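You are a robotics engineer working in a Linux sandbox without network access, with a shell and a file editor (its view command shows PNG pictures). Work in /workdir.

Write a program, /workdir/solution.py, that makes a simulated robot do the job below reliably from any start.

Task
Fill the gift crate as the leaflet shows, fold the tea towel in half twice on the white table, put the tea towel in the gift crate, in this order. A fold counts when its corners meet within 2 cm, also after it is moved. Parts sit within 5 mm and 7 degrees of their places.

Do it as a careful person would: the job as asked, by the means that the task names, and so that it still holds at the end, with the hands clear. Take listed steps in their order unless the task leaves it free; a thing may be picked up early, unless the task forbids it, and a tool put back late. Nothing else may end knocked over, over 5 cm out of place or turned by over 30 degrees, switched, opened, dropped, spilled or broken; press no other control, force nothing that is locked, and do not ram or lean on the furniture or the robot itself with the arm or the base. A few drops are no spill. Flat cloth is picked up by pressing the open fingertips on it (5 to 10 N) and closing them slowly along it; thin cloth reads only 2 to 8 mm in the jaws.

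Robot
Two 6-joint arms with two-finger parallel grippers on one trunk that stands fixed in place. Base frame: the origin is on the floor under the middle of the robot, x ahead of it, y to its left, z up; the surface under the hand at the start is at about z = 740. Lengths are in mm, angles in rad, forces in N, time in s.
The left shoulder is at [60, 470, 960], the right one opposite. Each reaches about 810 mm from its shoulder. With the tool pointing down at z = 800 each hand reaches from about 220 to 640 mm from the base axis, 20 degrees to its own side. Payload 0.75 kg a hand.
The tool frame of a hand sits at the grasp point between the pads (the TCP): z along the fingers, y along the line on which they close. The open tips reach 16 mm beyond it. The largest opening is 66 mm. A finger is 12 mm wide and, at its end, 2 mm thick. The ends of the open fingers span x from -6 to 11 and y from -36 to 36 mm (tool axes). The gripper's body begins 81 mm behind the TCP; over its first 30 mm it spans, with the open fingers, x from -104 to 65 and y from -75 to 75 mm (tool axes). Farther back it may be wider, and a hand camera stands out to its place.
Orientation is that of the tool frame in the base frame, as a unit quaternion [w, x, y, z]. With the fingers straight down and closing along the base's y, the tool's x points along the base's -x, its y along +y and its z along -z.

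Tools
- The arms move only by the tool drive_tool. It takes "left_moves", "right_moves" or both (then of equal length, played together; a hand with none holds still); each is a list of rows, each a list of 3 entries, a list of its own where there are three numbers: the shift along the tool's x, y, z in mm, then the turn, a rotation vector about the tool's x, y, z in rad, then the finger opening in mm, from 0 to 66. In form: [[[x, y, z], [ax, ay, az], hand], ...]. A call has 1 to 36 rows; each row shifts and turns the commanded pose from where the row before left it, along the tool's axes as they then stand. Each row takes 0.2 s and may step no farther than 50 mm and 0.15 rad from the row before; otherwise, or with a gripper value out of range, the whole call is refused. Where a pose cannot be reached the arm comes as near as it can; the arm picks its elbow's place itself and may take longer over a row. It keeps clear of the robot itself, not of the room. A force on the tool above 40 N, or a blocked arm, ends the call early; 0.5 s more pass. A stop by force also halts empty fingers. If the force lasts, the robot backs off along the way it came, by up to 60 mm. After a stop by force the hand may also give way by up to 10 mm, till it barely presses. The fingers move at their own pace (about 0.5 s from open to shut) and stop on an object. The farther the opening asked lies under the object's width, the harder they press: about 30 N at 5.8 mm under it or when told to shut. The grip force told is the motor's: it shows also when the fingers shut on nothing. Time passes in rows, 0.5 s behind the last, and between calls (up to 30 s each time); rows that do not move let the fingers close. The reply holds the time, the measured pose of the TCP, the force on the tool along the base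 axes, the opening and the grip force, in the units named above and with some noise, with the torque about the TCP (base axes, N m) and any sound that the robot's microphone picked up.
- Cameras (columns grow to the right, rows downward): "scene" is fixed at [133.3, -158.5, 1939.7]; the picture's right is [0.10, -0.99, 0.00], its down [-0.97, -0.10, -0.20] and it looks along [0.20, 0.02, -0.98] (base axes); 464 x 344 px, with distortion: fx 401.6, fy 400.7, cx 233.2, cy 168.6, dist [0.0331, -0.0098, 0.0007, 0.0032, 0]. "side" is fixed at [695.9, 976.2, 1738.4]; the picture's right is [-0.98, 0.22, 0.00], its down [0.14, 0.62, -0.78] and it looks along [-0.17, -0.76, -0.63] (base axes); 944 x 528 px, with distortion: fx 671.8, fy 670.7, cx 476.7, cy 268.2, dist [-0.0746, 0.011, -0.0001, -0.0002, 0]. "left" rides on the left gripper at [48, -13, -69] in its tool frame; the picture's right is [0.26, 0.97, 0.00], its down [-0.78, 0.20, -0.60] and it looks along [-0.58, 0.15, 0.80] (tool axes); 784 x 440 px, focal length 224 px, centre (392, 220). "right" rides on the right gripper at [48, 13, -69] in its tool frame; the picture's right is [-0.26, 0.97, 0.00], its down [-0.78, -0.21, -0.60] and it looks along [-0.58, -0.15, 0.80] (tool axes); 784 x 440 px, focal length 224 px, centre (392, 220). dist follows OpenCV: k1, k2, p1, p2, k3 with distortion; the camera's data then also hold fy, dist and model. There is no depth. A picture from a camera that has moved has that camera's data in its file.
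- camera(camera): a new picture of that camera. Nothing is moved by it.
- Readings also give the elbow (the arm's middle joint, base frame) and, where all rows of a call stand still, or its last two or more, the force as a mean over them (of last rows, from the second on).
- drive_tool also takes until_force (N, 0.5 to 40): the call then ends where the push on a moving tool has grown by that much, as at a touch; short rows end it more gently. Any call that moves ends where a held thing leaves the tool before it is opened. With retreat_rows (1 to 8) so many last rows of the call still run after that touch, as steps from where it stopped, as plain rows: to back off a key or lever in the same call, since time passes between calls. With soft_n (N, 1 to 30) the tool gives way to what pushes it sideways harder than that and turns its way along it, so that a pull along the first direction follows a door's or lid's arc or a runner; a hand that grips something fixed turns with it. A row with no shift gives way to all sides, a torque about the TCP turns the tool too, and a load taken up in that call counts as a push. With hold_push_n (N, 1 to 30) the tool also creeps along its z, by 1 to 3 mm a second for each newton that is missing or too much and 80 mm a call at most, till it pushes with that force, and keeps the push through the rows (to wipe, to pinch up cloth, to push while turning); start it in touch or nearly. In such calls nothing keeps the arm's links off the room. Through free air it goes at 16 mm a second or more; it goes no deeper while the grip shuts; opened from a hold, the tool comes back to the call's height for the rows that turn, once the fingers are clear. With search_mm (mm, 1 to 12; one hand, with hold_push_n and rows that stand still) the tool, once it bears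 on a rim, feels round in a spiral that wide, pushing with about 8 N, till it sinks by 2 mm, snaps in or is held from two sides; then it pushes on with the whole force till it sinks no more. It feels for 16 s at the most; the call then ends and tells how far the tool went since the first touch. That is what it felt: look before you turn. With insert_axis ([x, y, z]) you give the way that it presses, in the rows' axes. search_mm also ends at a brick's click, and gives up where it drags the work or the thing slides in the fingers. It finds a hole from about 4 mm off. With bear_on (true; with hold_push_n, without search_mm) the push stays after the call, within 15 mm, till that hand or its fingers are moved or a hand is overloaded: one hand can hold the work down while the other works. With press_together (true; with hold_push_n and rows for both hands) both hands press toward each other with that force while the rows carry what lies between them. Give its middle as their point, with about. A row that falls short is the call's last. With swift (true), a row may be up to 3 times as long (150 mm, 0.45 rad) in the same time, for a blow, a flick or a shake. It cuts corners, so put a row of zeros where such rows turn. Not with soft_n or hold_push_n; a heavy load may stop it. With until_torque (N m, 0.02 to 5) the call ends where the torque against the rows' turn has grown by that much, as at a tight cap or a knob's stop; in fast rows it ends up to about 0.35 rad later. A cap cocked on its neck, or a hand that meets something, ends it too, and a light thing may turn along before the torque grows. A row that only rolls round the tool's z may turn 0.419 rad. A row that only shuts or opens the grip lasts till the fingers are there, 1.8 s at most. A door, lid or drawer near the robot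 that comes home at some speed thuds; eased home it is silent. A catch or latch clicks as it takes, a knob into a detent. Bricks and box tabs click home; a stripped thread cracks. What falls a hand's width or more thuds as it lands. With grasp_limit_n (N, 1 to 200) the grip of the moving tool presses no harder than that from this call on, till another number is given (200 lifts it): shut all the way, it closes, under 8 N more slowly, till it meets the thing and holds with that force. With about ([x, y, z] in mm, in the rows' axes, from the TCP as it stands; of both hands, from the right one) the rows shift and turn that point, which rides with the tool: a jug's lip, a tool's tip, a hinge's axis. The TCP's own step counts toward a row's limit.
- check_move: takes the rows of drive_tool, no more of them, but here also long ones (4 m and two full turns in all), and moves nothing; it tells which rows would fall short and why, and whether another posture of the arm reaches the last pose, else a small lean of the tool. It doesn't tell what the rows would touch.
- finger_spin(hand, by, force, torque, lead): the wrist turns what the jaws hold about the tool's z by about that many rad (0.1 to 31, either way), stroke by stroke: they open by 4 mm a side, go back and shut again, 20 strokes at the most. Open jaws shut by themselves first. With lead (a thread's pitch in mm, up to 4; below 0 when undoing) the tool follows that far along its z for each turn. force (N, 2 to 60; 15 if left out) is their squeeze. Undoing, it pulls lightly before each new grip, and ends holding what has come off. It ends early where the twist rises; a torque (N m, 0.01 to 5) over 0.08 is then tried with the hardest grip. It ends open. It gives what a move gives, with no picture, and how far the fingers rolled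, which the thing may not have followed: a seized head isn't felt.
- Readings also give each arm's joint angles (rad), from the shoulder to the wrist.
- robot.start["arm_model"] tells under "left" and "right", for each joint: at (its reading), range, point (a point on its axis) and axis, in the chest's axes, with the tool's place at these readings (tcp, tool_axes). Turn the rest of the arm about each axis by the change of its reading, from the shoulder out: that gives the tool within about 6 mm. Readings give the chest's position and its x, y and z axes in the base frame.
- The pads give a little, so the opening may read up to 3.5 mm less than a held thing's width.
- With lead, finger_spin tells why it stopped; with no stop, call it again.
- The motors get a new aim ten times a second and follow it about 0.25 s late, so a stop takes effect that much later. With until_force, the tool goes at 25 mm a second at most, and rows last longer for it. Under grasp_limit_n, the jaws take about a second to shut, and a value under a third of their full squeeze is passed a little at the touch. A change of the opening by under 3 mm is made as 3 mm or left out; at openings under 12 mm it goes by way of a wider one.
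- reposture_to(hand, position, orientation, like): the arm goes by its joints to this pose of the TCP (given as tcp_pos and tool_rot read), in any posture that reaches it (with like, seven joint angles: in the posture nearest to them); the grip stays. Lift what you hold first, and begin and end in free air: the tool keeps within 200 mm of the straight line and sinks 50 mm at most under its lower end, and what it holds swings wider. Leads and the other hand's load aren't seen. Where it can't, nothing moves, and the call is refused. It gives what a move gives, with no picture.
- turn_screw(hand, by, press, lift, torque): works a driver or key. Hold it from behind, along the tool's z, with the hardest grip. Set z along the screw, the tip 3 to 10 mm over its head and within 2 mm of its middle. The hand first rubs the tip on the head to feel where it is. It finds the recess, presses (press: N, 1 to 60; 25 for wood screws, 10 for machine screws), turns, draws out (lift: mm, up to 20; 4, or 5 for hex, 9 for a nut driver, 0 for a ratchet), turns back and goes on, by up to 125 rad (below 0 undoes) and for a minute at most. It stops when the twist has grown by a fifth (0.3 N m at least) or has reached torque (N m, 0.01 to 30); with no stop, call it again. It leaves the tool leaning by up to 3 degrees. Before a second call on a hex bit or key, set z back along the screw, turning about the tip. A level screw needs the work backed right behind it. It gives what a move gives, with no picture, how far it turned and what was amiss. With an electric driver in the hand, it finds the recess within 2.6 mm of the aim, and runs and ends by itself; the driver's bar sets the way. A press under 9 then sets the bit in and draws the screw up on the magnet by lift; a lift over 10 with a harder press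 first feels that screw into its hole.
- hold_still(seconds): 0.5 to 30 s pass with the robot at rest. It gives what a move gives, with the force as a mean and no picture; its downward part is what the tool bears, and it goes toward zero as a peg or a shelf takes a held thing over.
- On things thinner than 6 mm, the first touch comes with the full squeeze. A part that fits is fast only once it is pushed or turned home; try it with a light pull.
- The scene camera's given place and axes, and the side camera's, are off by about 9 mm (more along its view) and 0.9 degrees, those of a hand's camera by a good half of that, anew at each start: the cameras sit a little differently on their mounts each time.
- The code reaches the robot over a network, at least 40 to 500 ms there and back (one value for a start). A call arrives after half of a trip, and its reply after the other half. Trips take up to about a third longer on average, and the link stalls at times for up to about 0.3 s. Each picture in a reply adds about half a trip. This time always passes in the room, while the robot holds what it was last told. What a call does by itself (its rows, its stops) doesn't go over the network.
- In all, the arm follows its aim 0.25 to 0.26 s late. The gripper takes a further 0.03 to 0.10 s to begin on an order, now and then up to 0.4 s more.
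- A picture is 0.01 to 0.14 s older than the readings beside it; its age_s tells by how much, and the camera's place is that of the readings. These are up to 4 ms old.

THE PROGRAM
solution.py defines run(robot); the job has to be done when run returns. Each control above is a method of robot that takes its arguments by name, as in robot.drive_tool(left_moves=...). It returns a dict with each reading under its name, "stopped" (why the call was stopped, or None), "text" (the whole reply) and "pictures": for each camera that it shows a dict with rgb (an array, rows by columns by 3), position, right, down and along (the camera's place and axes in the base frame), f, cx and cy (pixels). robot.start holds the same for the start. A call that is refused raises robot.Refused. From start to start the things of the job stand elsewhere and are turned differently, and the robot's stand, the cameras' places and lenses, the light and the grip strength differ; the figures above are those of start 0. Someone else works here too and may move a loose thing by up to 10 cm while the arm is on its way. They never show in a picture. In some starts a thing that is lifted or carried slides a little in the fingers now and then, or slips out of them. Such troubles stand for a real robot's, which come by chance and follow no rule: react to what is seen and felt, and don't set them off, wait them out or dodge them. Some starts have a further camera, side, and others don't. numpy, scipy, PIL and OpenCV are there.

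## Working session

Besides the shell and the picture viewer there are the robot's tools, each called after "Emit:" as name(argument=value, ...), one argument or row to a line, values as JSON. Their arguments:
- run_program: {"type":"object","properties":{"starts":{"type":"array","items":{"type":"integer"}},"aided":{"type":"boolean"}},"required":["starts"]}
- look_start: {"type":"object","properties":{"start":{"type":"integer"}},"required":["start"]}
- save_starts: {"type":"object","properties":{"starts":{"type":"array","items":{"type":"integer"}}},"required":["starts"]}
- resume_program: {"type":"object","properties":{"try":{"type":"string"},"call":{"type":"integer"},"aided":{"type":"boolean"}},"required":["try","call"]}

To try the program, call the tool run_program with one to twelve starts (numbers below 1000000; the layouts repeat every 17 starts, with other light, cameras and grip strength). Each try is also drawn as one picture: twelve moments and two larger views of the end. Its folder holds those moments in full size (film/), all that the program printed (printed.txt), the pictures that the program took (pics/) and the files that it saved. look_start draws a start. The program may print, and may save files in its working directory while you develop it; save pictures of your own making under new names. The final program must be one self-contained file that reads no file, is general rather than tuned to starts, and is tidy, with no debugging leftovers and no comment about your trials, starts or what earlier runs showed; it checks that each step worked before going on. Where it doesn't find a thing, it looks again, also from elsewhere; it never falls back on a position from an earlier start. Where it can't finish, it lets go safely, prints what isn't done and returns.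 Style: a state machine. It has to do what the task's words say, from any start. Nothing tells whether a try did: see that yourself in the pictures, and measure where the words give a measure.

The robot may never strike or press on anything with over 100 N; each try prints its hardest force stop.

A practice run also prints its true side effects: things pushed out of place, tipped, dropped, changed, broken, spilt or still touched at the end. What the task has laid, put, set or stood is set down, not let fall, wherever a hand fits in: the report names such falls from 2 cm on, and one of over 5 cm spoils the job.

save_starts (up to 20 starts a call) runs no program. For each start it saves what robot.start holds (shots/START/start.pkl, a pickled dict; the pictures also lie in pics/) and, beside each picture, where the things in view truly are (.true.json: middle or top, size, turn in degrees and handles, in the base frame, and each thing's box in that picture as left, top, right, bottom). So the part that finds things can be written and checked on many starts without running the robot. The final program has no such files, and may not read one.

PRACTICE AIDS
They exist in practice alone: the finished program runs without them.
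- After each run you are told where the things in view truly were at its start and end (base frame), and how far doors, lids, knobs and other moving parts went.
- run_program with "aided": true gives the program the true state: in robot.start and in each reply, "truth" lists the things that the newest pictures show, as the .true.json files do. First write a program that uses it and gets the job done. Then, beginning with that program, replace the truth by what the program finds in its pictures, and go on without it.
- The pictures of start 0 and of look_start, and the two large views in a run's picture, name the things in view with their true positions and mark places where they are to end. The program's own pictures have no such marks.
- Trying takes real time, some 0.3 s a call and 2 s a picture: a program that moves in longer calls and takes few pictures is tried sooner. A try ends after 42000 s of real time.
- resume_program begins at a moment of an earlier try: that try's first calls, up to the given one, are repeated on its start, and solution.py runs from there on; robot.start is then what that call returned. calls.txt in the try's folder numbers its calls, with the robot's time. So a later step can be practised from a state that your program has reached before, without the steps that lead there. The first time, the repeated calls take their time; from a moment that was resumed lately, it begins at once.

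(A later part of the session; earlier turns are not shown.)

View /workdir/tmp/a.png

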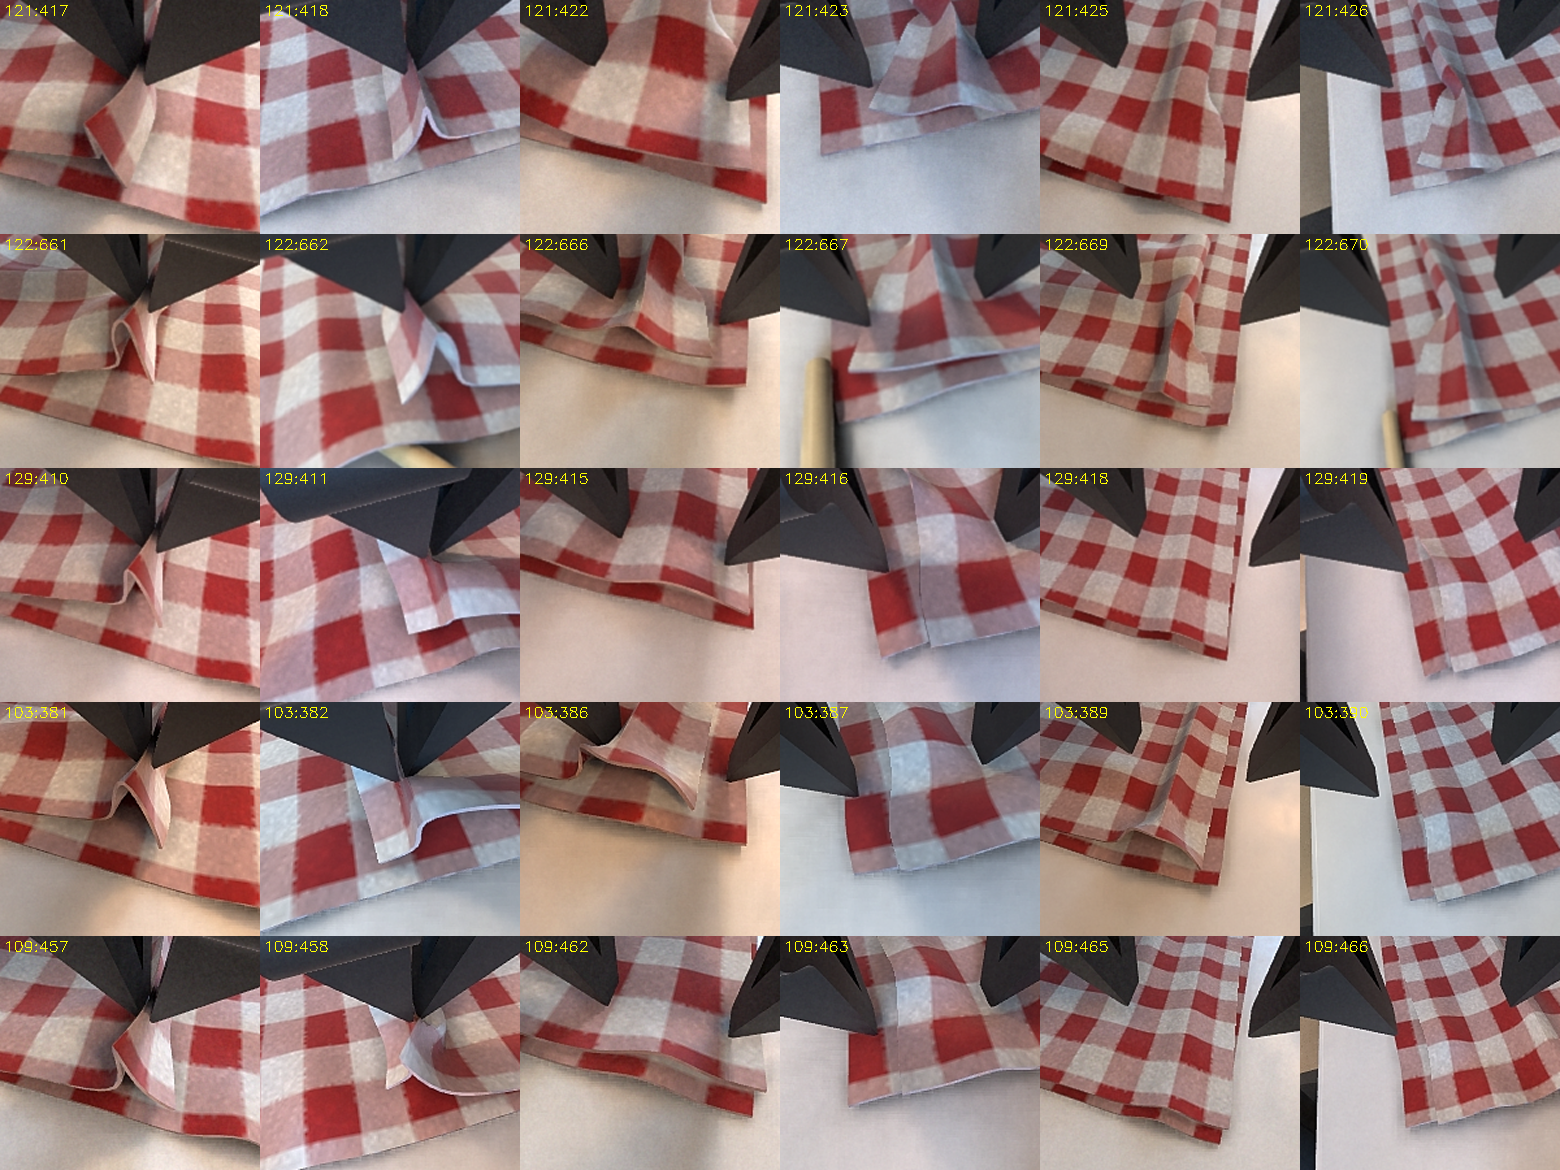

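```bash
cd /workdir; head -30 exp/p3.py; cat src/g_bench.py; sed -n 75,202p src/f_plan.py
```

```text
import os
def trial(job, arm, kind, axis):
    b, f = job.bench, job.folder
    C = own(); order = np.argsort(-C[:, 1] * arm.outward); pair = C[order[:2]]; rest = C[order[2:]].mean(0)
    u = unit(at_height(rest - pair.mean(0), 0)); v = np.cross(UP, u); v = v if v[0] < 0 else -v
    tip = at_height((pair @ u).max() * u + (pair @ v).max() * v, TABLE) - job.offset
    d, e = (u, v) if axis == 0 else (v, u)
    name, opening, along, across, press = kind
    if name == 'wedge':
        offers = []
        for turn, side in itertools.product((0, -.3, .3, -.6, .6), (-1, 1)):
            R = downward(heading(u) + turn + side * math.pi / 2, 0.85, heading(u) + turn); low = R[:, 1] * np.sign(-R[2, 1])
            T = pose(tip - 14 * u + across * v - R @ vec(4, 0, 17) - low * (opening / 2 + 2), R)
            offers.append((arm.strain(T) + 8 * turn ** 2, T))
        T, = f.choose(offers); low = T[:3, 1] * np.sign(-T[2, 1])
    else:
        T, = f.choose(f.pinch_poses(arm, tip + along * d + across * e, [heading(d)]))
    b.go(arm, shifted(T, 55 * UP), opening); b.move(Path(arm).line(shifted(T, 14 * UP), 20))
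    path = Path(arm).correct().line(T, 5); back = unit(at_height(arm.shoulder - T[:3, 3], 0))
    if name == 'wedge':
        f.play(path.by(press * (0.57 * back - UP), 3).by((14 + along) * u, 4)); b.look(arm)
        f.play(Path(arm).open(0).by(low * opening / 2 * .5).wait(1))
    elif name == 'push':
        f.play(path); path = Path(arm).wait(4)
        for w in [*np.arange(opening - 5, 13, -5), 0]: path.open(w).wait(1)
        st = b.run(path, hold_push_n=press); b.align_soft = True; z = tips(arm)[2]
    else:
        path.by(press * (0.57 * back - UP), 5)
        for w in [*np.linspace(opening, 14, max(2, round((opening - 10) / 5)))[1:], 0]: path.open(w).by(-0.1 * UP)


# --------------------------------------------------------------------------
# The bench: what stands where, and moving and looking among it
# --------------------------------------------------------------------------

WORK_AREA, CELL = ((190, -680), (810, 520)), 3.0
FLOOR = floor_plan(*WORK_AREA, CELL, TABLE)


def near(T, reach):
    return T[:2, 3] - reach, T[:2, 3] + reach


def at_floor(grid, points):
    """The values under points of a grid that is laid out like FLOOR."""
    return sample(grid, (np.asarray(points) - FLOOR[0, 0])[:, 1::-1] / CELL)


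def standing(T, z=TABLE):
    return level(at_height(T[:3, 3], z), heading(T[:3, 0]))


def table_edges(view):
    """Where the white table ends toward the robot, and on the left."""
    light = np.nan_to_num(view.read(view.shades.min(-1), FLOOR), nan=-3)
    x, y = FLOOR[:, 0, 0], FLOOR[0, :, 1]
    along_x = np.percentile(light[:, abs(y) < 330], 70, axis=1)
    along_y = np.percentile(light[abs(x - 460) < 150], 70, axis=0)
    rise, fall = (ndimage.gaussian_filter1d(np.exp(profile), 2, order=1) for profile in (along_x, along_y))
    return x[(rise * (x < 340)).argmax()], y[(fall * (y > 250)).argmin()]


class Bench(Rig):
    def __init__(self, robot):
        super().__init__(robot)
        self.parts = leaflet_parts()
        self.marks = {}  # model: landmark, for the things that stand still
        self.fixtures = {}  # model: pose, for the holder, the leaflet and the block
        self.heap = None  # the room that the crumpled towel takes up
        self.edges = None  # the table's near x and its left y

    @property
    def crate(self):
        return self.marks[CRATE].pose

    def other(self, arm):
        return self.left if arm is self.right else self.right

    def nearest(self, point):
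        return self.left if point[1] > 0 else self.right

    def resting(self, model, T):
        """The pose near T in which a thing stands or lies on the table or the crate's floor; T if it leans on something."""
        middle = model.high * UP / 2
        ground = TABLE + Crate.FLOOR * (abs(apply(inv(self.crate) @ T, middle)[:2]).max() < Crate.INNER)
        flat = level(at_height(apply(T, middle), ground), heading(T[:3, 2]) + math.pi / 2) @ model.lying
        for still in (standing(T, ground), flat):
            if still[:3, 2] @ T[:3, 2] > 0.98 and norm(apply(still, middle) - apply(T, middle)) < 7:
                return still
        return T

    def forget(self, part):
        """The part, with its stand, no longer serves as a landmark."""
        self.marks = {model: mark for model, mark in self.marks.items() if part.model not in model.members}

    def load(self, arm):
        return next((part for part in self.parts if part.arm is arm), None)

    def things(self, without=None):
        """The rigid things on the table, each with its pose."""
        found = list(self.fixtures.items())
        found += [(part.model, part.pose) for part in self.parts
                  if part.pose is not None and part is not without and not part.packed]
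        if CRATE in self.marks:
            found += [(CRATE, self.crate)] + [(part.model, self.crate @ part.home) for part in self.parts if part.packed]
        return found

    def obstacles(self, without=None):
        return [(ROOM, pose(-5 * UP))] + self.things(without)

    def surroundings(self, arm):
        """All that an arm has to pass: the obstacles, the towel, and the other arm with its load."""
        other = self.other(arm)
        found, load = self.obstacles() + [(hand(round(other.width)), other.pose)], self.load(other)
        found += [(Solid(other.parts()[-2]), pose())]
        found += [] if self.heap is None else [(self.heap, pose())]
        return found + ([] if load is None else [(load.model, other.pose @ load.in_hand)])

    def free_space(self, things):
        """For each point of FLOOR, how far it is from these things and from the table's edges."""
        free = ((FLOOR[..., 0] > self.edges[0]) & (FLOOR[..., 1] < self.edges[1])).astype(np.uint8)
        for solid, T in things:
            cells = (apply(T, solid.points) - FLOOR[0, 0])[:, 1::-1] / CELL
            cv2.fillConvexPoly(free, cv2.convexHull(cells.round().astype(np.int32)), 0)
        return ndimage.distance_transform_edt(free) * CELL

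    def way(self, arm, T, opening=None):
        return route(arm, T, arm.opening if opening is None else opening, self.load(arm), self.surroundings(arm))

    def go(self, arm, T, opening=None):
        self.move(self.way(arm, T, opening))

    def aside(self, arm):
        """The way to a place where the arm covers nothing."""
        return self.way(arm, pose((280, 690 * arm.outward, 990), downward(0.3 * arm.outward)))

    def park(self):
        self.move(*map(self.aside, self.arms))

    def make_way(self, arm, T, reach):
        if norm(arm.pose[:3, 3] - T[:3, 3]) < reach:
            self.move(self.aside(arm))

    def squeeze(self, arm, opening):
        self.move(Path(arm).open(opening).wait(1))

    def withdraw(self, arm, d, step=12.0):
        """Go straight by d, as far as that is in reach."""
        self.move(Path(arm).line(reachable(arm, arm.goal, d), step))

    def peek(self, arm, point, distance, yaw=0.0, lean=0.25):
        self.go(arm, gaze(arm, point, distance, yaw, lean), OPEN)
        return self.look(arm)

    def mark(self, model, view, fit):
        self.marks[model] = self.survey.landmark(fit.pose)
        self.sighted(view, self.marks[model], fit)

    def recognise(self, view, model, shift=4.0, turn=0.015):
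        """Look for a standing thing where it was, and learn from it. Tells whether it shows there."""
        pivot = None if view.arm is None else pose(view.arm.pose[:3, 3])
        fit = model.fit(view, self.marks[model].pose, shift, turn, pivot)
        seen = fit.merit > 0.5 and fit.used.mean() > (0.15 if model is CRATE else 0.5)
        dbg('  rec', view.arm and view.arm.side, model.colour, len(model.parts), fit.count, fit.merit, g6(fit.x)) if fit.count else 0  # DEV
        if seen:
            self.sighted(view, self.marks[model], fit)
        return seen

    def observe(self, view, first=None):
        """Learn from all the standing things in a view, beginning with one that may be far off."""
        if view.arm is not None and view.arm.width > 50:
            self.seat_camera(view)
        if first is None or self.recognise(view, first, 7.0, 0.035):
            for model in [model for model in self.marks if model is not first]:
                self.recognise(view, model)

    def search(self, find, arm=None, last=None):
        """Look for a thing where it was last, then from above, then from all around.

        Yields view and fit of each sighting.
        """
        def views():
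            if arm is not None:
                yield self.peek(arm, at_height(last[:3, 3], TABLE), 330), near(last, 150)
            self.park()
            yield self.look(), WORK_AREA
            for x, y in itertools.product((620, 380), (330, 110, -110, -330, -550)):
                seeker, other = self.arms if y > 0 else self.arms[::-1]
                if not self.load(seeker):
                    self.move(self.aside(other))
                    yield self.peek(seeker, vec(x, y, TABLE), 380), near(pose((x, y, 0)), 230)
        for view, area in views():
            fit = find(view, *area)
            dbg('  search', view.arm and view.arm.side, fit and fit.merit, fit and fit.pose[:3, 3])  # DEV
            if fit is not None:
                yield view, fit
        raise Trouble("it is nowhere to be seen")

    def acquire(self, arm, model, find, distance):
        """First sight of a landmark by a hand whose camera may still be off by some degrees."""
        place = self.marks[model].pose
        for yaw, lean in ((0, 0.1), (0.5, 0.3), (-0.5, 0.3)):
            view = self.peek(arm, place[:3, 3], distance, yaw, lean)
            rough = find(view, *near(place, 90))
            guesses = [place]
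            if rough is not None:
                turn = wrap(heading(rough.pose[:3, 0]) - heading(place[:3, 0]), math.pi / 2)
                guesses.append(level(rough.pose[:3, 3], heading(place[:3, 0]) + turn))
            fit = max((model.fit(view, guess, shift, 0.05, pose(pivot[:3, 3])) for guess in guesses
                       for shift, pivot in ((18, arm.pose), (10, guess))), key=lambda fit: fit.merit)
            dbg('  acquire', arm.side, rough and rough.merit, fit.count, fit.merit, g6(fit.x))  # DEV
            if fit.merit > 0.45 and fit.used.mean() > 0.4:
                return view, fit
        raise Trouble("the hand's camera does not show it")

    def locate_crate(self):
        """Find the crate and which way it faces, and calibrate the right arm on it."""
        def weigh(view, fit):
            pivot = None if view.arm is None else pose(view.arm.pose[:3, 3])
            first = fit.pose @ QUARTERS[-round(heading((inv(mark.first) @ fit.pose)[:3, 0]) / (math.pi / 2))]
            fits = [CRATE.fit(view, first @ turn, 2, 0.008, pivot) for turn in QUARTERS]
            best = max(fits, key=lambda fit: fit.merit)
            dbg('  crate', fit.count, [round(f.merit, 2) for f in fits], g6(fit.x))  # DEV
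            if best.merit > 0.5:
                self.sighted(view, mark, best)
            merits[:] += [fit.merit for fit in fits]
            mark.turn = QUARTERS[merits.argmax()]
        self.marks.pop(CRATE, None)
        view, fit = next(self.search(find_crate))
        mark, merits = self.survey.landmark(fit.pose), np.zeros(4)
        self.marks[CRATE] = mark
        weigh(view, fit)
        weigh(*self.acquire(self.right, CRATE, find_crate, 330))
        for distance, yaw, lean in ((280, 0.7, 0.5), (250, 1.6, 0.1), (250, -0.6, -0.1), (220, -1.5, 0.5)):
            view = self.peek(self.right, self.crate[:3, 3], distance, yaw, lean)
            self.seat_camera(view)
            weigh(view, CRATE.fit(view, self.crate, 7, 0.035, pose(self.right.pose[:3, 3])))

    def follow_crate(self):
        """See from above whether the crate has been moved."""
        self.park()
        view, before = self.masked(self.look()), self.crate
        fit = find_crate(view, *near(before, 130))
        if fit is not None:
            turned = min((fit.pose @ turn for turn in QUARTERS), key=lambda T: norm(gap(before, T)[3:]))
            dbg('  follow', g6(gap(before, turned)))  # DEV
            if norm(gap(before, turned) * (1, 1, 0, 0, 0, 150)) > 8:
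                self.mark(CRATE, view, CRATE.fit(view, standing(turned), (4, 4, 1), 0.012))

    def masked(self, view, without=None, models=()):
        """The view with all the parts hidden that are packed or held, and the things of some models."""
        view = copy.copy(view)
        placed = [apply(T, piece) for model, T in self.things() if model in models for piece in model.parts]
        for part in self.parts:
            if part is not without and (part.packed or part.arm is not None):
                T = self.crate @ part.home if part.packed else part.arm.pose @ part.in_hand
                placed += [apply(T, piece) for piece in part.model.parts]
        view.hidden = view.hidden | view.cover(placed, 1 if models else 3)
        return view

    def towel_pixels(self, view):
        """The largest patches of red checks in a view, as a mask."""
        jars = view.cover([apply(T, model.points) for model, T in self.things() if model in JARS.values()], 3)
        red = (view.shades @ vec(1, -1.8, 0.8) > 0.11) & (view.shades[..., 0] > -1.9) & (view.hidden | jars == 0)
        labels, count = ndimage.label(red, np.ones((3, 3)))
        sizes = np.r_[0, np.bincount(labels.ravel())[1:]]
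        return (ndimage.binary_fill_holes((sizes > max(150, sizes.max() / 6))[labels]) > view.hidden).astype(np.uint8)

    def towel_points(self, view, area=WORK_AREA, cell=CELL, z=TABLE + 2):
        """The points of a level grid that the towel covers."""
        plan = floor_plan(*area, cell, z)
        return plan[sample(255 * self.towel_pixels(view), view.project(plan)) > 127]

    def look_at_crate(self, arm):
        """A view of the crate, in which it lies exactly where it is thought to stand. Follows it if it has slid."""
        view = self.look(arm)
        bare = self.masked(view)
        fit = CRATE.fit(bare, self.crate, (4, 4, 2), 0.012, pose(arm.pose[:3, 3]))
        dbg('  crate', arm.side, fit.count, fit.merit, g6(fit.x))  # DEV
        if fit.count >= 15 and fit.score > 0.38:
            if arm is self.right and (norm(fit.x[:2]) > 2.5 or abs(fit.x[5]) > 0.012):
                self.mark(CRATE, bare, fit)
            else:
                self.sighted(bare, self.marks[CRATE], fit)
            view.T = bare.T if arm is self.right else self.crate @ inv(fit.pose) @ bare.T
        elif fit.count >= 15 and arm is self.right:
            raise Trouble("the crate is not where it was")
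        return view

    def check_load(self, part, *views):
        """Make sure that the hand still holds the part, and measure how."""
        arm = part.arm
        if not part.grip.fits(arm.width):
            raise Trouble("it is not in the fingers")
        belief = Belief(arm.pose @ part.in_hand, (2, 0.6, 2), (0.015, 0.05, 0.015), arm.pose @ pose(TIP - 6 * UP))
        for view in views or [self.look(arm)]:
            fit = part.model.refit(self.masked(view, part), belief, self.crate if views else None)
            dbg('  load', view.arm.side, part.name, arm.width, fit.count, fit.merit, g6(fit.x), 'err', err(part, fit.pose), rel_err(self, part, fit.pose))  # DEV
            if fit.merit > 0.35:
                belief = fit
        part.in_hand = inv(arm.pose) @ belief.pose
ROOM = Solid(box((100, -1100, 600), (900, 600, TABLE)), box((-200, -800, 600), (160, 800, 852)),
             box((815, -1100, 600), (950, 1100, 1500)), box((470, -1100, 1380), (950, 1100, 1500)))
STAND = Solid(box((-200, -800, 600), (165, 800, 865)))
MEETINGS = [vec(400, 0, 880), vec(360, -50, 880), vec(360, 50, 880)]


def backed(T, distance):
    return shifted(T, -distance * T[:3, 2])


def reachable(arm, T, d):
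    """T shifted by d, or by as much of it as is in reach."""
    ends = [shifted(T, share * d) for share in (1, 0.7, 0.4)]
    return next((end for end in ends if arm.strain(end) < math.inf), ends[-1])


def cheapest(options):
    """The option whose first entry, its cost, is least."""
    return min(options, key=lambda option: option[0], default=(math.inf, None))


def access(arm, part, T, grip, opening, obstacles):
    """The cost of the easiest way to reach a part at T with a grip, and the part's pose turned to suit it."""
    options = []
    for turned in (T @ turn for turn in part.turns):
        tool = turned @ grip.tool
        cost = arm.strain(tool) if apply(tool, hand(opening).points)[:, 2].min() > TABLE - 4 else math.inf
        if cost < math.inf:
            cost += (arm.strain(shifted(tool, (part.entry + 20) * UP)) + arm.strain(backed(tool, 50))) / 3
            options.append((cost + grip.cost, turned))
    best = (math.inf, None)
    for cost, turned in sorted(options, key=lambda option: option[0]):
        if cost >= best[0]:
            break
        tool = turned @ grip.tool
        room = min(clearance(hand(width), backed(tool, distance), obstacles, 12)
                   for width, distance in ((opening, 0), (opening, 25), (OPEN, 65)))
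        if room > 1:
            best = cheapest([best, (cost + 4 * ramp(room, 12, 1) ** 2, turned)])
    return best


def accesses(arm, part, T, obstacles, placing):
    """(cost, grip, turned pose) for each grip with which the part can be picked at T, or placed there."""
    found = [(*access(arm, part, T, grip, grip.ajar if placing else grip.wide, obstacles), grip)
             for grip in part.grips if grip.final or not placing]
    return sorted(((cost, grip, turned) for cost, turned, grip in found if cost < math.inf), key=lambda o: o[0])


def meeting(part, giver, held, taker, grip):
    """The cost of passing the part from the grip `held` to `grip`, its pose for that, and the taker's turn."""
    best = (math.inf, None, None)
    tilts = [(0, pose())] + [(1.5, pose(R=rot(0.8 * np.cross(UP, held.tool[:3, 2]))))] * int(abs(held.tool[2, 2]) < 0.6)
    places = [(cost + giver.strain(T @ held.tool) + giver.strain(backed(T @ held.tool, 50)) / 3, T)
              for cost, tilt in tilts for T in (pose(point) @ turn @ tilt for point in MEETINGS for turn in ROUND)]
    places = [(cost, T) for cost, T in places if cost < 3 and (T @ held.tool)[2, 2] < 0.05]
    for turn in part.turns[::2 if part.turns is ROUND else 1]:
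        tool = turn @ grip.tool
        room = min(clearance(hand(grip.wide), backed(tool, coming), [(hand(held.wide), backed(held.tool, leaving))])
                   for coming, leaving in ((50, 0), (0, 0), (0, 25), (0, 50)))
        if room > 12:
            crowding = 3 * ramp(room, 30, 12) ** 2
            best = cheapest([best] + [(crowding + cost + taker.strain(T @ tool) + taker.strain(backed(T @ tool, 60)) / 3,
                                       T, turn) for cost, T in places if crowding + cost < best[0]])
    return best


def handover(part, giver, picks, taker, placings):
    """The cheapest (cost, pick, placing, meeting pose, turn) that joins a pick with a placing."""
    best = (math.inf, None)
    pairs = sorted(itertools.product(picks, placings), key=lambda pair: pair[0][0] + pair[1][0])
    for pick, placing in pairs:
        if pick[0] + placing[0] + 1.5 >= best[0]:
            break
        if norm(apply(pick[1].tool, TIP) - apply(placing[1].tool, TIP)) > 25:
            cost, T, turn = meeting(part, giver, pick[1], taker, placing[1])
            best = cheapest([best, (cost + pick[0] + placing[0], pick, placing, T, turn)])
    return best


def route(arm, T, opening, load, obstacles):
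    """A path to T, lifted as far as is needed to pass the obstacles. `load` is the part in the hand."""
    shape = hand(round(max(arm.width, opening)))

    def room(tool):
        carried = [(shape, tool)] + ([] if load is None else [(load.model, tool @ load.in_hand)])
        return np.array([min(clearance(*body, [obstacle], 22) for body in carried) for obstacle in obstacles])

    def raised(tool, z):
        inward = unit(at_height(arm.shoulder - tool[:3, 3], 0))
        lifted = [shifted(tool, (z - tool[2, 3]) * (UP + slope * inward)) for slope in (0, 0.4, 1)]
        return next((above for above in lifted if z > tool[2, 3] and arm.strain(above) < math.inf), tool)
    start = arm.goal
    enough, options = np.minimum(room(start), room(T)) - 2, []
    for lift in (0, 25, 50, 85, 130, 200):
        z = min(start[2, 3], T[2, 3]) + lift
        stops = [start, raised(start, z), raised(T, z), T]
        least = np.min([room(tool) for A, B in zip(stops, stops[1:]) for tool in arm.between(A, B, 30)], 0)
        lack = (np.maximum(enough - least, 0) * (1 + 9 * ramp(least, 12, 0))).sum()
        options.append((lack + lift / 12, stops))
        if lack < 2:
            break
    dbg('  route', arm.side, [round(o[0]) for o in options]) if len(options) > 1 else 0  # DEV
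    stops, path = cheapest(options)[1], Path(arm).open(opening)
    for A, B in zip(stops, stops[1:]):
        if A is not B:
            path.swing(B, 100 if load is None else 60)
    return path


def side_look(arm, tool, obstacles):
    """A pose from which the hand's camera sees what lies between the fingertips at `tool` from one side."""
    def cost(T):
        return arm.strain(T) + 20 * ramp(clearance(hand(OPEN), T, obstacles), 25, 5)
    poses = [backed(tool @ pose(TIP, rot(angle * EX)) @ pose(-TIP), 95) for angle in (-0.55, 0.55)]
    least, T = cheapest((cost(T), T) for T in poses)
    return T if least < 12 else None


def gaze(arm, point, distance, yaw=0.0, lean=0.25):
    """A pose from which the hand's camera sees a point past the fingers; yaw counts from the arm's own way."""
    options, way = [], heading(point - arm.shoulder)
    for more_lean, less_yaw in itertools.product((0, 0.15, -0.15, 0.3, 0.45, 0.6, 0.75), (1, 0.5, 0)):
        R = downward(way + yaw * less_yaw, lean + more_lean)
        T = pose(point - R @ (vec(48, 0, -69) + distance * unit((-0.2, 0, 1))), R)
        options.append((arm.strain(T) + 3 * abs(more_lean) + 2 * (1 - less_yaw) + 9 * ramp(T[2, 3], 880, 840), T))
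    cost, T = cheapest(options)
    return T if cost < 9 or distance > 700 else gaze(arm, point, distance + 60, yaw, lean)
```

```bash
cd /workdir; tail -22 exp/p3.py | cut -c1-220; cat tmp/fake.py; cat e.sh; sed -n 1,66p src/h_fill.py
```

```text
        f.play(path)
    w0, F, at = arm.width, arm.force[2], (tips(arm) - apply(T, NIP)).round()
    f.play(Path(arm).by((38 + press) * UP, 10)); b.look(arm)
    dbg('TRIAL', arm.side, kind, axis, 'lean', round(math.acos(-T[2, 2]) / DEG), 'gap', norm(pair[0] - pair[1]), w0, F, at, 'width', arm.width, 'z', np.sort(own()[order[:2], 2]) - 740)
    f.play(Path(arm).line(pose(at_height(arm.goal[:3, 3], T[2, 3] + 9), T[:3, :3]), 8))
    f.yaws[arm] = 0; f.release(arm)
    if name == 'push': b.align(arm)
KINDS = [('pinch', 30, 24, 21, 7), ('pinch', 30, 24, 21, 18), ('pinch', 60, 39, 21, 7), ('pinch', 60, 39, 21, 18),
         ('push', 60, 39, 21, 8), ('pinch', 60, 16, 21, 10), ('wedge', 30, 28, 25, 5), ('pinch', 18, 21, 21, 18)]
def run(robot):
    def work():
        k = int(os.getcwd().split('start')[1]) // 17
        job = Job(robot); job.packer.next_part = lambda: State.MAKE_ROOM
        def trials():
            job.offset = at_height(LOG.truth['gift crate']['centre'] - job.bench.crate[:3, 3], 0)
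            for i in range(8):
                try: trial(job, job.bench.arms[(i + k // 4) % 2], KINDS[(3 * i + k) % 8], (k // 2) % 2)
                except Trouble as t: dbg('TRIAL trouble', t)
            return State.DONE
        Folder.second_fold = lambda self: trials()
        job.run()
    guarded(work)
"dry run of the whole job against a kinematic stand-in (no pictures): tests planning and code paths"
exec(open('exp/v2.py').read()); exec(open('exp/dev.py').read())
import time,traceback,sys
LAY=pickle.load(open('tmp/lay.pkl','rb'));LF=pickle.load(open('tmp/leaf.pkl','rb'))
LF[1]=dict(centre=(779,146,873),yaw=-90);LF[10]=dict(centre=(737,65,873),yaw=-87)
V='-v' in sys.argv
def dbg(*a):
    if a[0]=='TROUBLE': print('   ',[(x.name,x.lineno) for x in traceback.extract_tb(a[2].__traceback__)][1:4])
    if V or a[0] in ('TROUBLE','trail','site','set aside','slide','block to','unreachable','HIT','  scoop'): print('  ',*a)
def checkpoint(j): dbg('==',j.state.name)
gaps=seat_err=lambda *a:0
class F: pass
class RB:
    Refused=type("R",(Exception,),{})
    truth={}
    def camera(s,camera): pass
import os
if os.environ.get('EXP'): exec(open(os.environ['EXP']).read()); Folder.turn_towel, Folder.stow = page, stow; Folder.rescue_towel = lambda self: State.DONE
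def go(s):
    global LOG,own
    LOG=r=RB();r.start,th=load(0);job=Job(r);b=job.bench;l=LAY[s];th=load(s)[1];r.truth={'tea towel':0};r.rows=0
    def run(*paths,**o):
        n=max((len(p.rows) for p in paths),default=0);r.rows+=n+4;worst=99
        for i in range(n):
            for p in paths:
                if not p.rows: continue
                a=p.arm;old=a.command;a.command,a.opening,a.aim,a.trim,a.play=p.rows[min(i,len(p.rows)-1)];a.joints=a.aim;a.reading=a.links(a.aim)[2]
                g=gap(old,a.command);assert norm(g[:3])<150 and norm(g[3:])<.45,g
                a.width=max(a.opening,r.w.get(a,8 if job.state.name in('MAKE_ROOM','RETURN_CRATE') else 2))
                c=clearance(hand(round(a.width)),a.pose,b.things(job.packer.part)+[(hand(round(b.other(a).width)),b.other(a).pose),(ROOM,pose(-12*UP))],5)
                worst=min(worst,c)
                if c<0 and V: print('     hit',a.side,i,n,round(c),a.pose[:3,3].round(),[k for k,o in enumerate(b.things(job.packer.part)+[(hand(round(b.other(a).width)),b.other(a).pose)]) if clearance(hand(round(a.width)),a.pose,[o],5)<0])
        if worst<-3.5: dbg('HIT',job.state.name,round(worst),job.packer.part and job.packer.part.name)
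    r.w={};b.run=run
    def look(arm=None,alone=False):
        v=F();v.arm=arm;v.hidden=0;v.cover=lambda *a:0;return v
    b.look=look;b.check_load=b.look_at_crate=b.follow_crate=lambda *a:None
    ci=job.packer.close_in
    def close_in(arm,part,grip,*a): r.w[arm]=grip.width;return ci(arm,part,grip,*a)
    job.packer.close_in=close_in;job.packer.sight=lambda arm,part,belief:belief
    pd=job.packer.put_down
    def put_down(*a): pd(*a);r.w={}
    job.packer.put_down=put_down
    def cp(*a): r.w={};return True
    job.packer.seated=cp
    b.marks[CRATE]=b.survey.landmark(l['C']);t=LF[s];b.fixtures={HOLDER:l['H'],LEAFLET:level(at_height(t['centre'],740),(t['yaw']+90)*DEG)@pose((-96,0,0)),BLOCK:l['B']}
    t=th['white table_top']['top'];b.edges=(t[0]-310,t[1]+445);c=np.array(th['tea towel']['corners']);c[:,2]=740;b.heap=Solid(np.vstack([c,(c+c.mean(0))/2+55*UP]))
    for p in b.parts: p.pose=l['B']@IN_BLOCK if p.name=='divider' else l['H']@IN_HOLDER[p.name] if p.name in IN_HOLDER else l[p.name]
    f=job.folder
    def patch(v):
        n=job.state.name;S=f.site
        if n=='LIFT_TOWEL': return np.vstack([c,c*.9+.1*c.mean(0)])
        if n=='TAKE_EDGE': return np.array([S+(5,35,0),S+(5,140,0)])
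        if n=='SECOND_FOLD' and f.yaws: return np.array([S+(165,0,0),S+(165,100,0)])
        if n=='SPREAD': return np.array([S+(5,0,0),S+(5,100,0)])
        if n=='STOW': return np.array([k.tip+75*EX for k in f.corners])
        return np.array([k.tip+d*EX for k in f.corners for d in (0,210 if n=='FIRST_FOLD' else 150)])
    f.patch=patch;b.towel_points=lambda v,area=None,*a,**k:np.zeros((1,3)) if area is None else np.tile(np.r_[np.mean(area,0),745],(400,1))
    def own(): return np.zeros((1,3))
    f.corner_in=lambda v,e,r=0:(e,True)
    f.lowest_in=lambda a,g:((a.pose@a.seat)[:3,3],tips(b.other(a))+(30,-20,-(380+10*(s%8))))
    job.state=State.NEXT_PART
    if '-t' in sys.argv:
        for p in b.parts: p.packed=True
    if '-l' in sys.argv:
        rng=np.random.default_rng(s);np0=job.packer.next_part;job.make_room=lambda:State.DONE
        def nxt():
            st=np0();p=job.packer.part
            while p is not None:
                T=level((rng.uniform(290,620),rng.uniform(-450,-0) if 'jar' in p.name else rng.uniform(-300,330),740),rng.uniform(0,6.28))@p.model.lying
                if at_floor(b.free_space(b.things(p)+[(b.heap,pose())]),apply(T,p.model.points)).min()>3: p.pose=T;print('  >',p.name,apply(T,p.model.high*UP/2)[:2].round(),round(heading(T[:3,2])/DEG),round(time.time()-t0));break
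            return st
        job.packer.next_part=nxt
        def resc(): p=job.packer.part;p.arm=None;p.packed=True;r.w={};job.mishaps.clear();[setattr(a,'width',66) for a in b.arms];return State.NEXT_PART
        job.packer.rescue_part=resc
    b.park();t0=time.time()
    try: job.run()
    except Exception: print(traceback.format_exc(limit=-3))
    print(s,job.state.name,'sim',r.rows//5,'cpu',round(time.time()-t0),flush=True)
for s in [int(a) for a in sys.argv[1:] if a[0]!='-'] or range(17): go(s)
#!/bin/bash
cd /workdir; (echo "from ed import *"; cat) > tmp/e.py; PYTHONPATH=.:$PYTHONPATH python3 tmp/e.py


# --------------------------------------------------------------------------
# Filling the crate. Each step returns the state that follows it.
# --------------------------------------------------------------------------

State = enum.Enum("State", "SURVEY NEXT_PART FIND_PART PICK CARRY HAND_OVER SET_ASIDE PLACE CHECK_PART RESCUE_PART "
                           "MAKE_ROOM LIFT_TOWEL TAKE_DIAGONAL TAKE_EDGE SPREAD TAKE_END FIRST_FOLD TURN_TOWEL "
                           "SECOND_FOLD TAKE_FOLDED STOW RESCUE_TOWEL INSPECT RETURN_CRATE DONE")
HOPS = [(0, 0), (2.7, 0), (2.7, 180), (2.7, 65), (2.7, -115), (2.7, -65), (2.7, 115), (5, 0), (5, 180)]  # mm, degrees


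class Packer:
    def __init__(self, bench):
        self.bench = bench
        self.left, self.right = bench.arms
        self.part = None

    def survey(self):
        """Find all the things, and calibrate the arms and the scene camera on them."""
        bench = self.bench
        for arm in bench.arms:
            bench.align(arm)
        bench.park()
        above = bench.look()
        finders = {DIVIDER_IN_BLOCK: find_divider, FULL_HOLDER: find_holder, LEAFLET: find_leaflet}
        finders.update({jar: functools.partial(find_jar, jar) for jar in JARS.values()})
        for model, find in finders.items():
            fit = find(above, *WORK_AREA)
            bench.mark(model, *((above, fit) if fit else next(bench.search(find))))
        self.note_places(above)
        bench.locate_crate()
        bench.move(bench.aside(self.right))
        view, fit = bench.acquire(self.left, DIVIDER_IN_BLOCK, find_divider, 300)
        bench.sighted(view, bench.marks[DIVIDER_IN_BLOCK], fit)
        bench.recognise(view, FULL_HOLDER, 7, 0.03)
        bench.observe(bench.peek(self.left, fit.pose[:3, 3], 260, 0.9, 0.5), DIVIDER_IN_BLOCK)
        for yaw, lean in ((-1.6, 0.3), (-0.9, 0.0)):
            bench.go(self.left, pose((400, 80, 930), downward(yaw, lean)))
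            bench.observe(bench.look(self.left), CRATE)
        self.note_places(above)
        return State.NEXT_PART

    def note_places(self, above):
        bench = self.bench
        above.T = above.placed(bench.scene.error)
        bench.edges = table_edges(above)
        block, holder = bench.marks[DIVIDER_IN_BLOCK].pose, bench.marks[FULL_HOLDER].pose
        bench.fixtures.update({HOLDER: holder, LEAFLET: bench.marks[LEAFLET].pose, BLOCK: block})
        for part in bench.parts:
            if part.model is DIVIDER:
                part.pose = block @ IN_BLOCK
            else:
                part.pose = holder @ IN_HOLDER[part.name] if part.name in IN_HOLDER else bench.marks[part.model].pose
        heap = bench.towel_points(above, cell=7, z=TABLE + 20) - 20 * UP
        bench.heap = Solid(np.vstack([heap, (heap + heap.mean(0)) / 2 + 55 * UP])) if len(heap) else None
        dbg('places', *[err(p, p.pose)[:2] for p in bench.parts], vec(*bench.edges), bench.marks[LEAFLET].pose[:2, 3], heap.mean(0))  # DEV

    def next_part(self):
        self.part = next((part for part in self.bench.parts if not part.packed), None)
        if self.part is None:
            return State.MAKE_ROOM
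        return State.FIND_PART if self.part.pose is None else State.PICK

    def find_part(self):
        """Look for a part that is not where it was: in its stand, which may have been moved, or on the table."""
```

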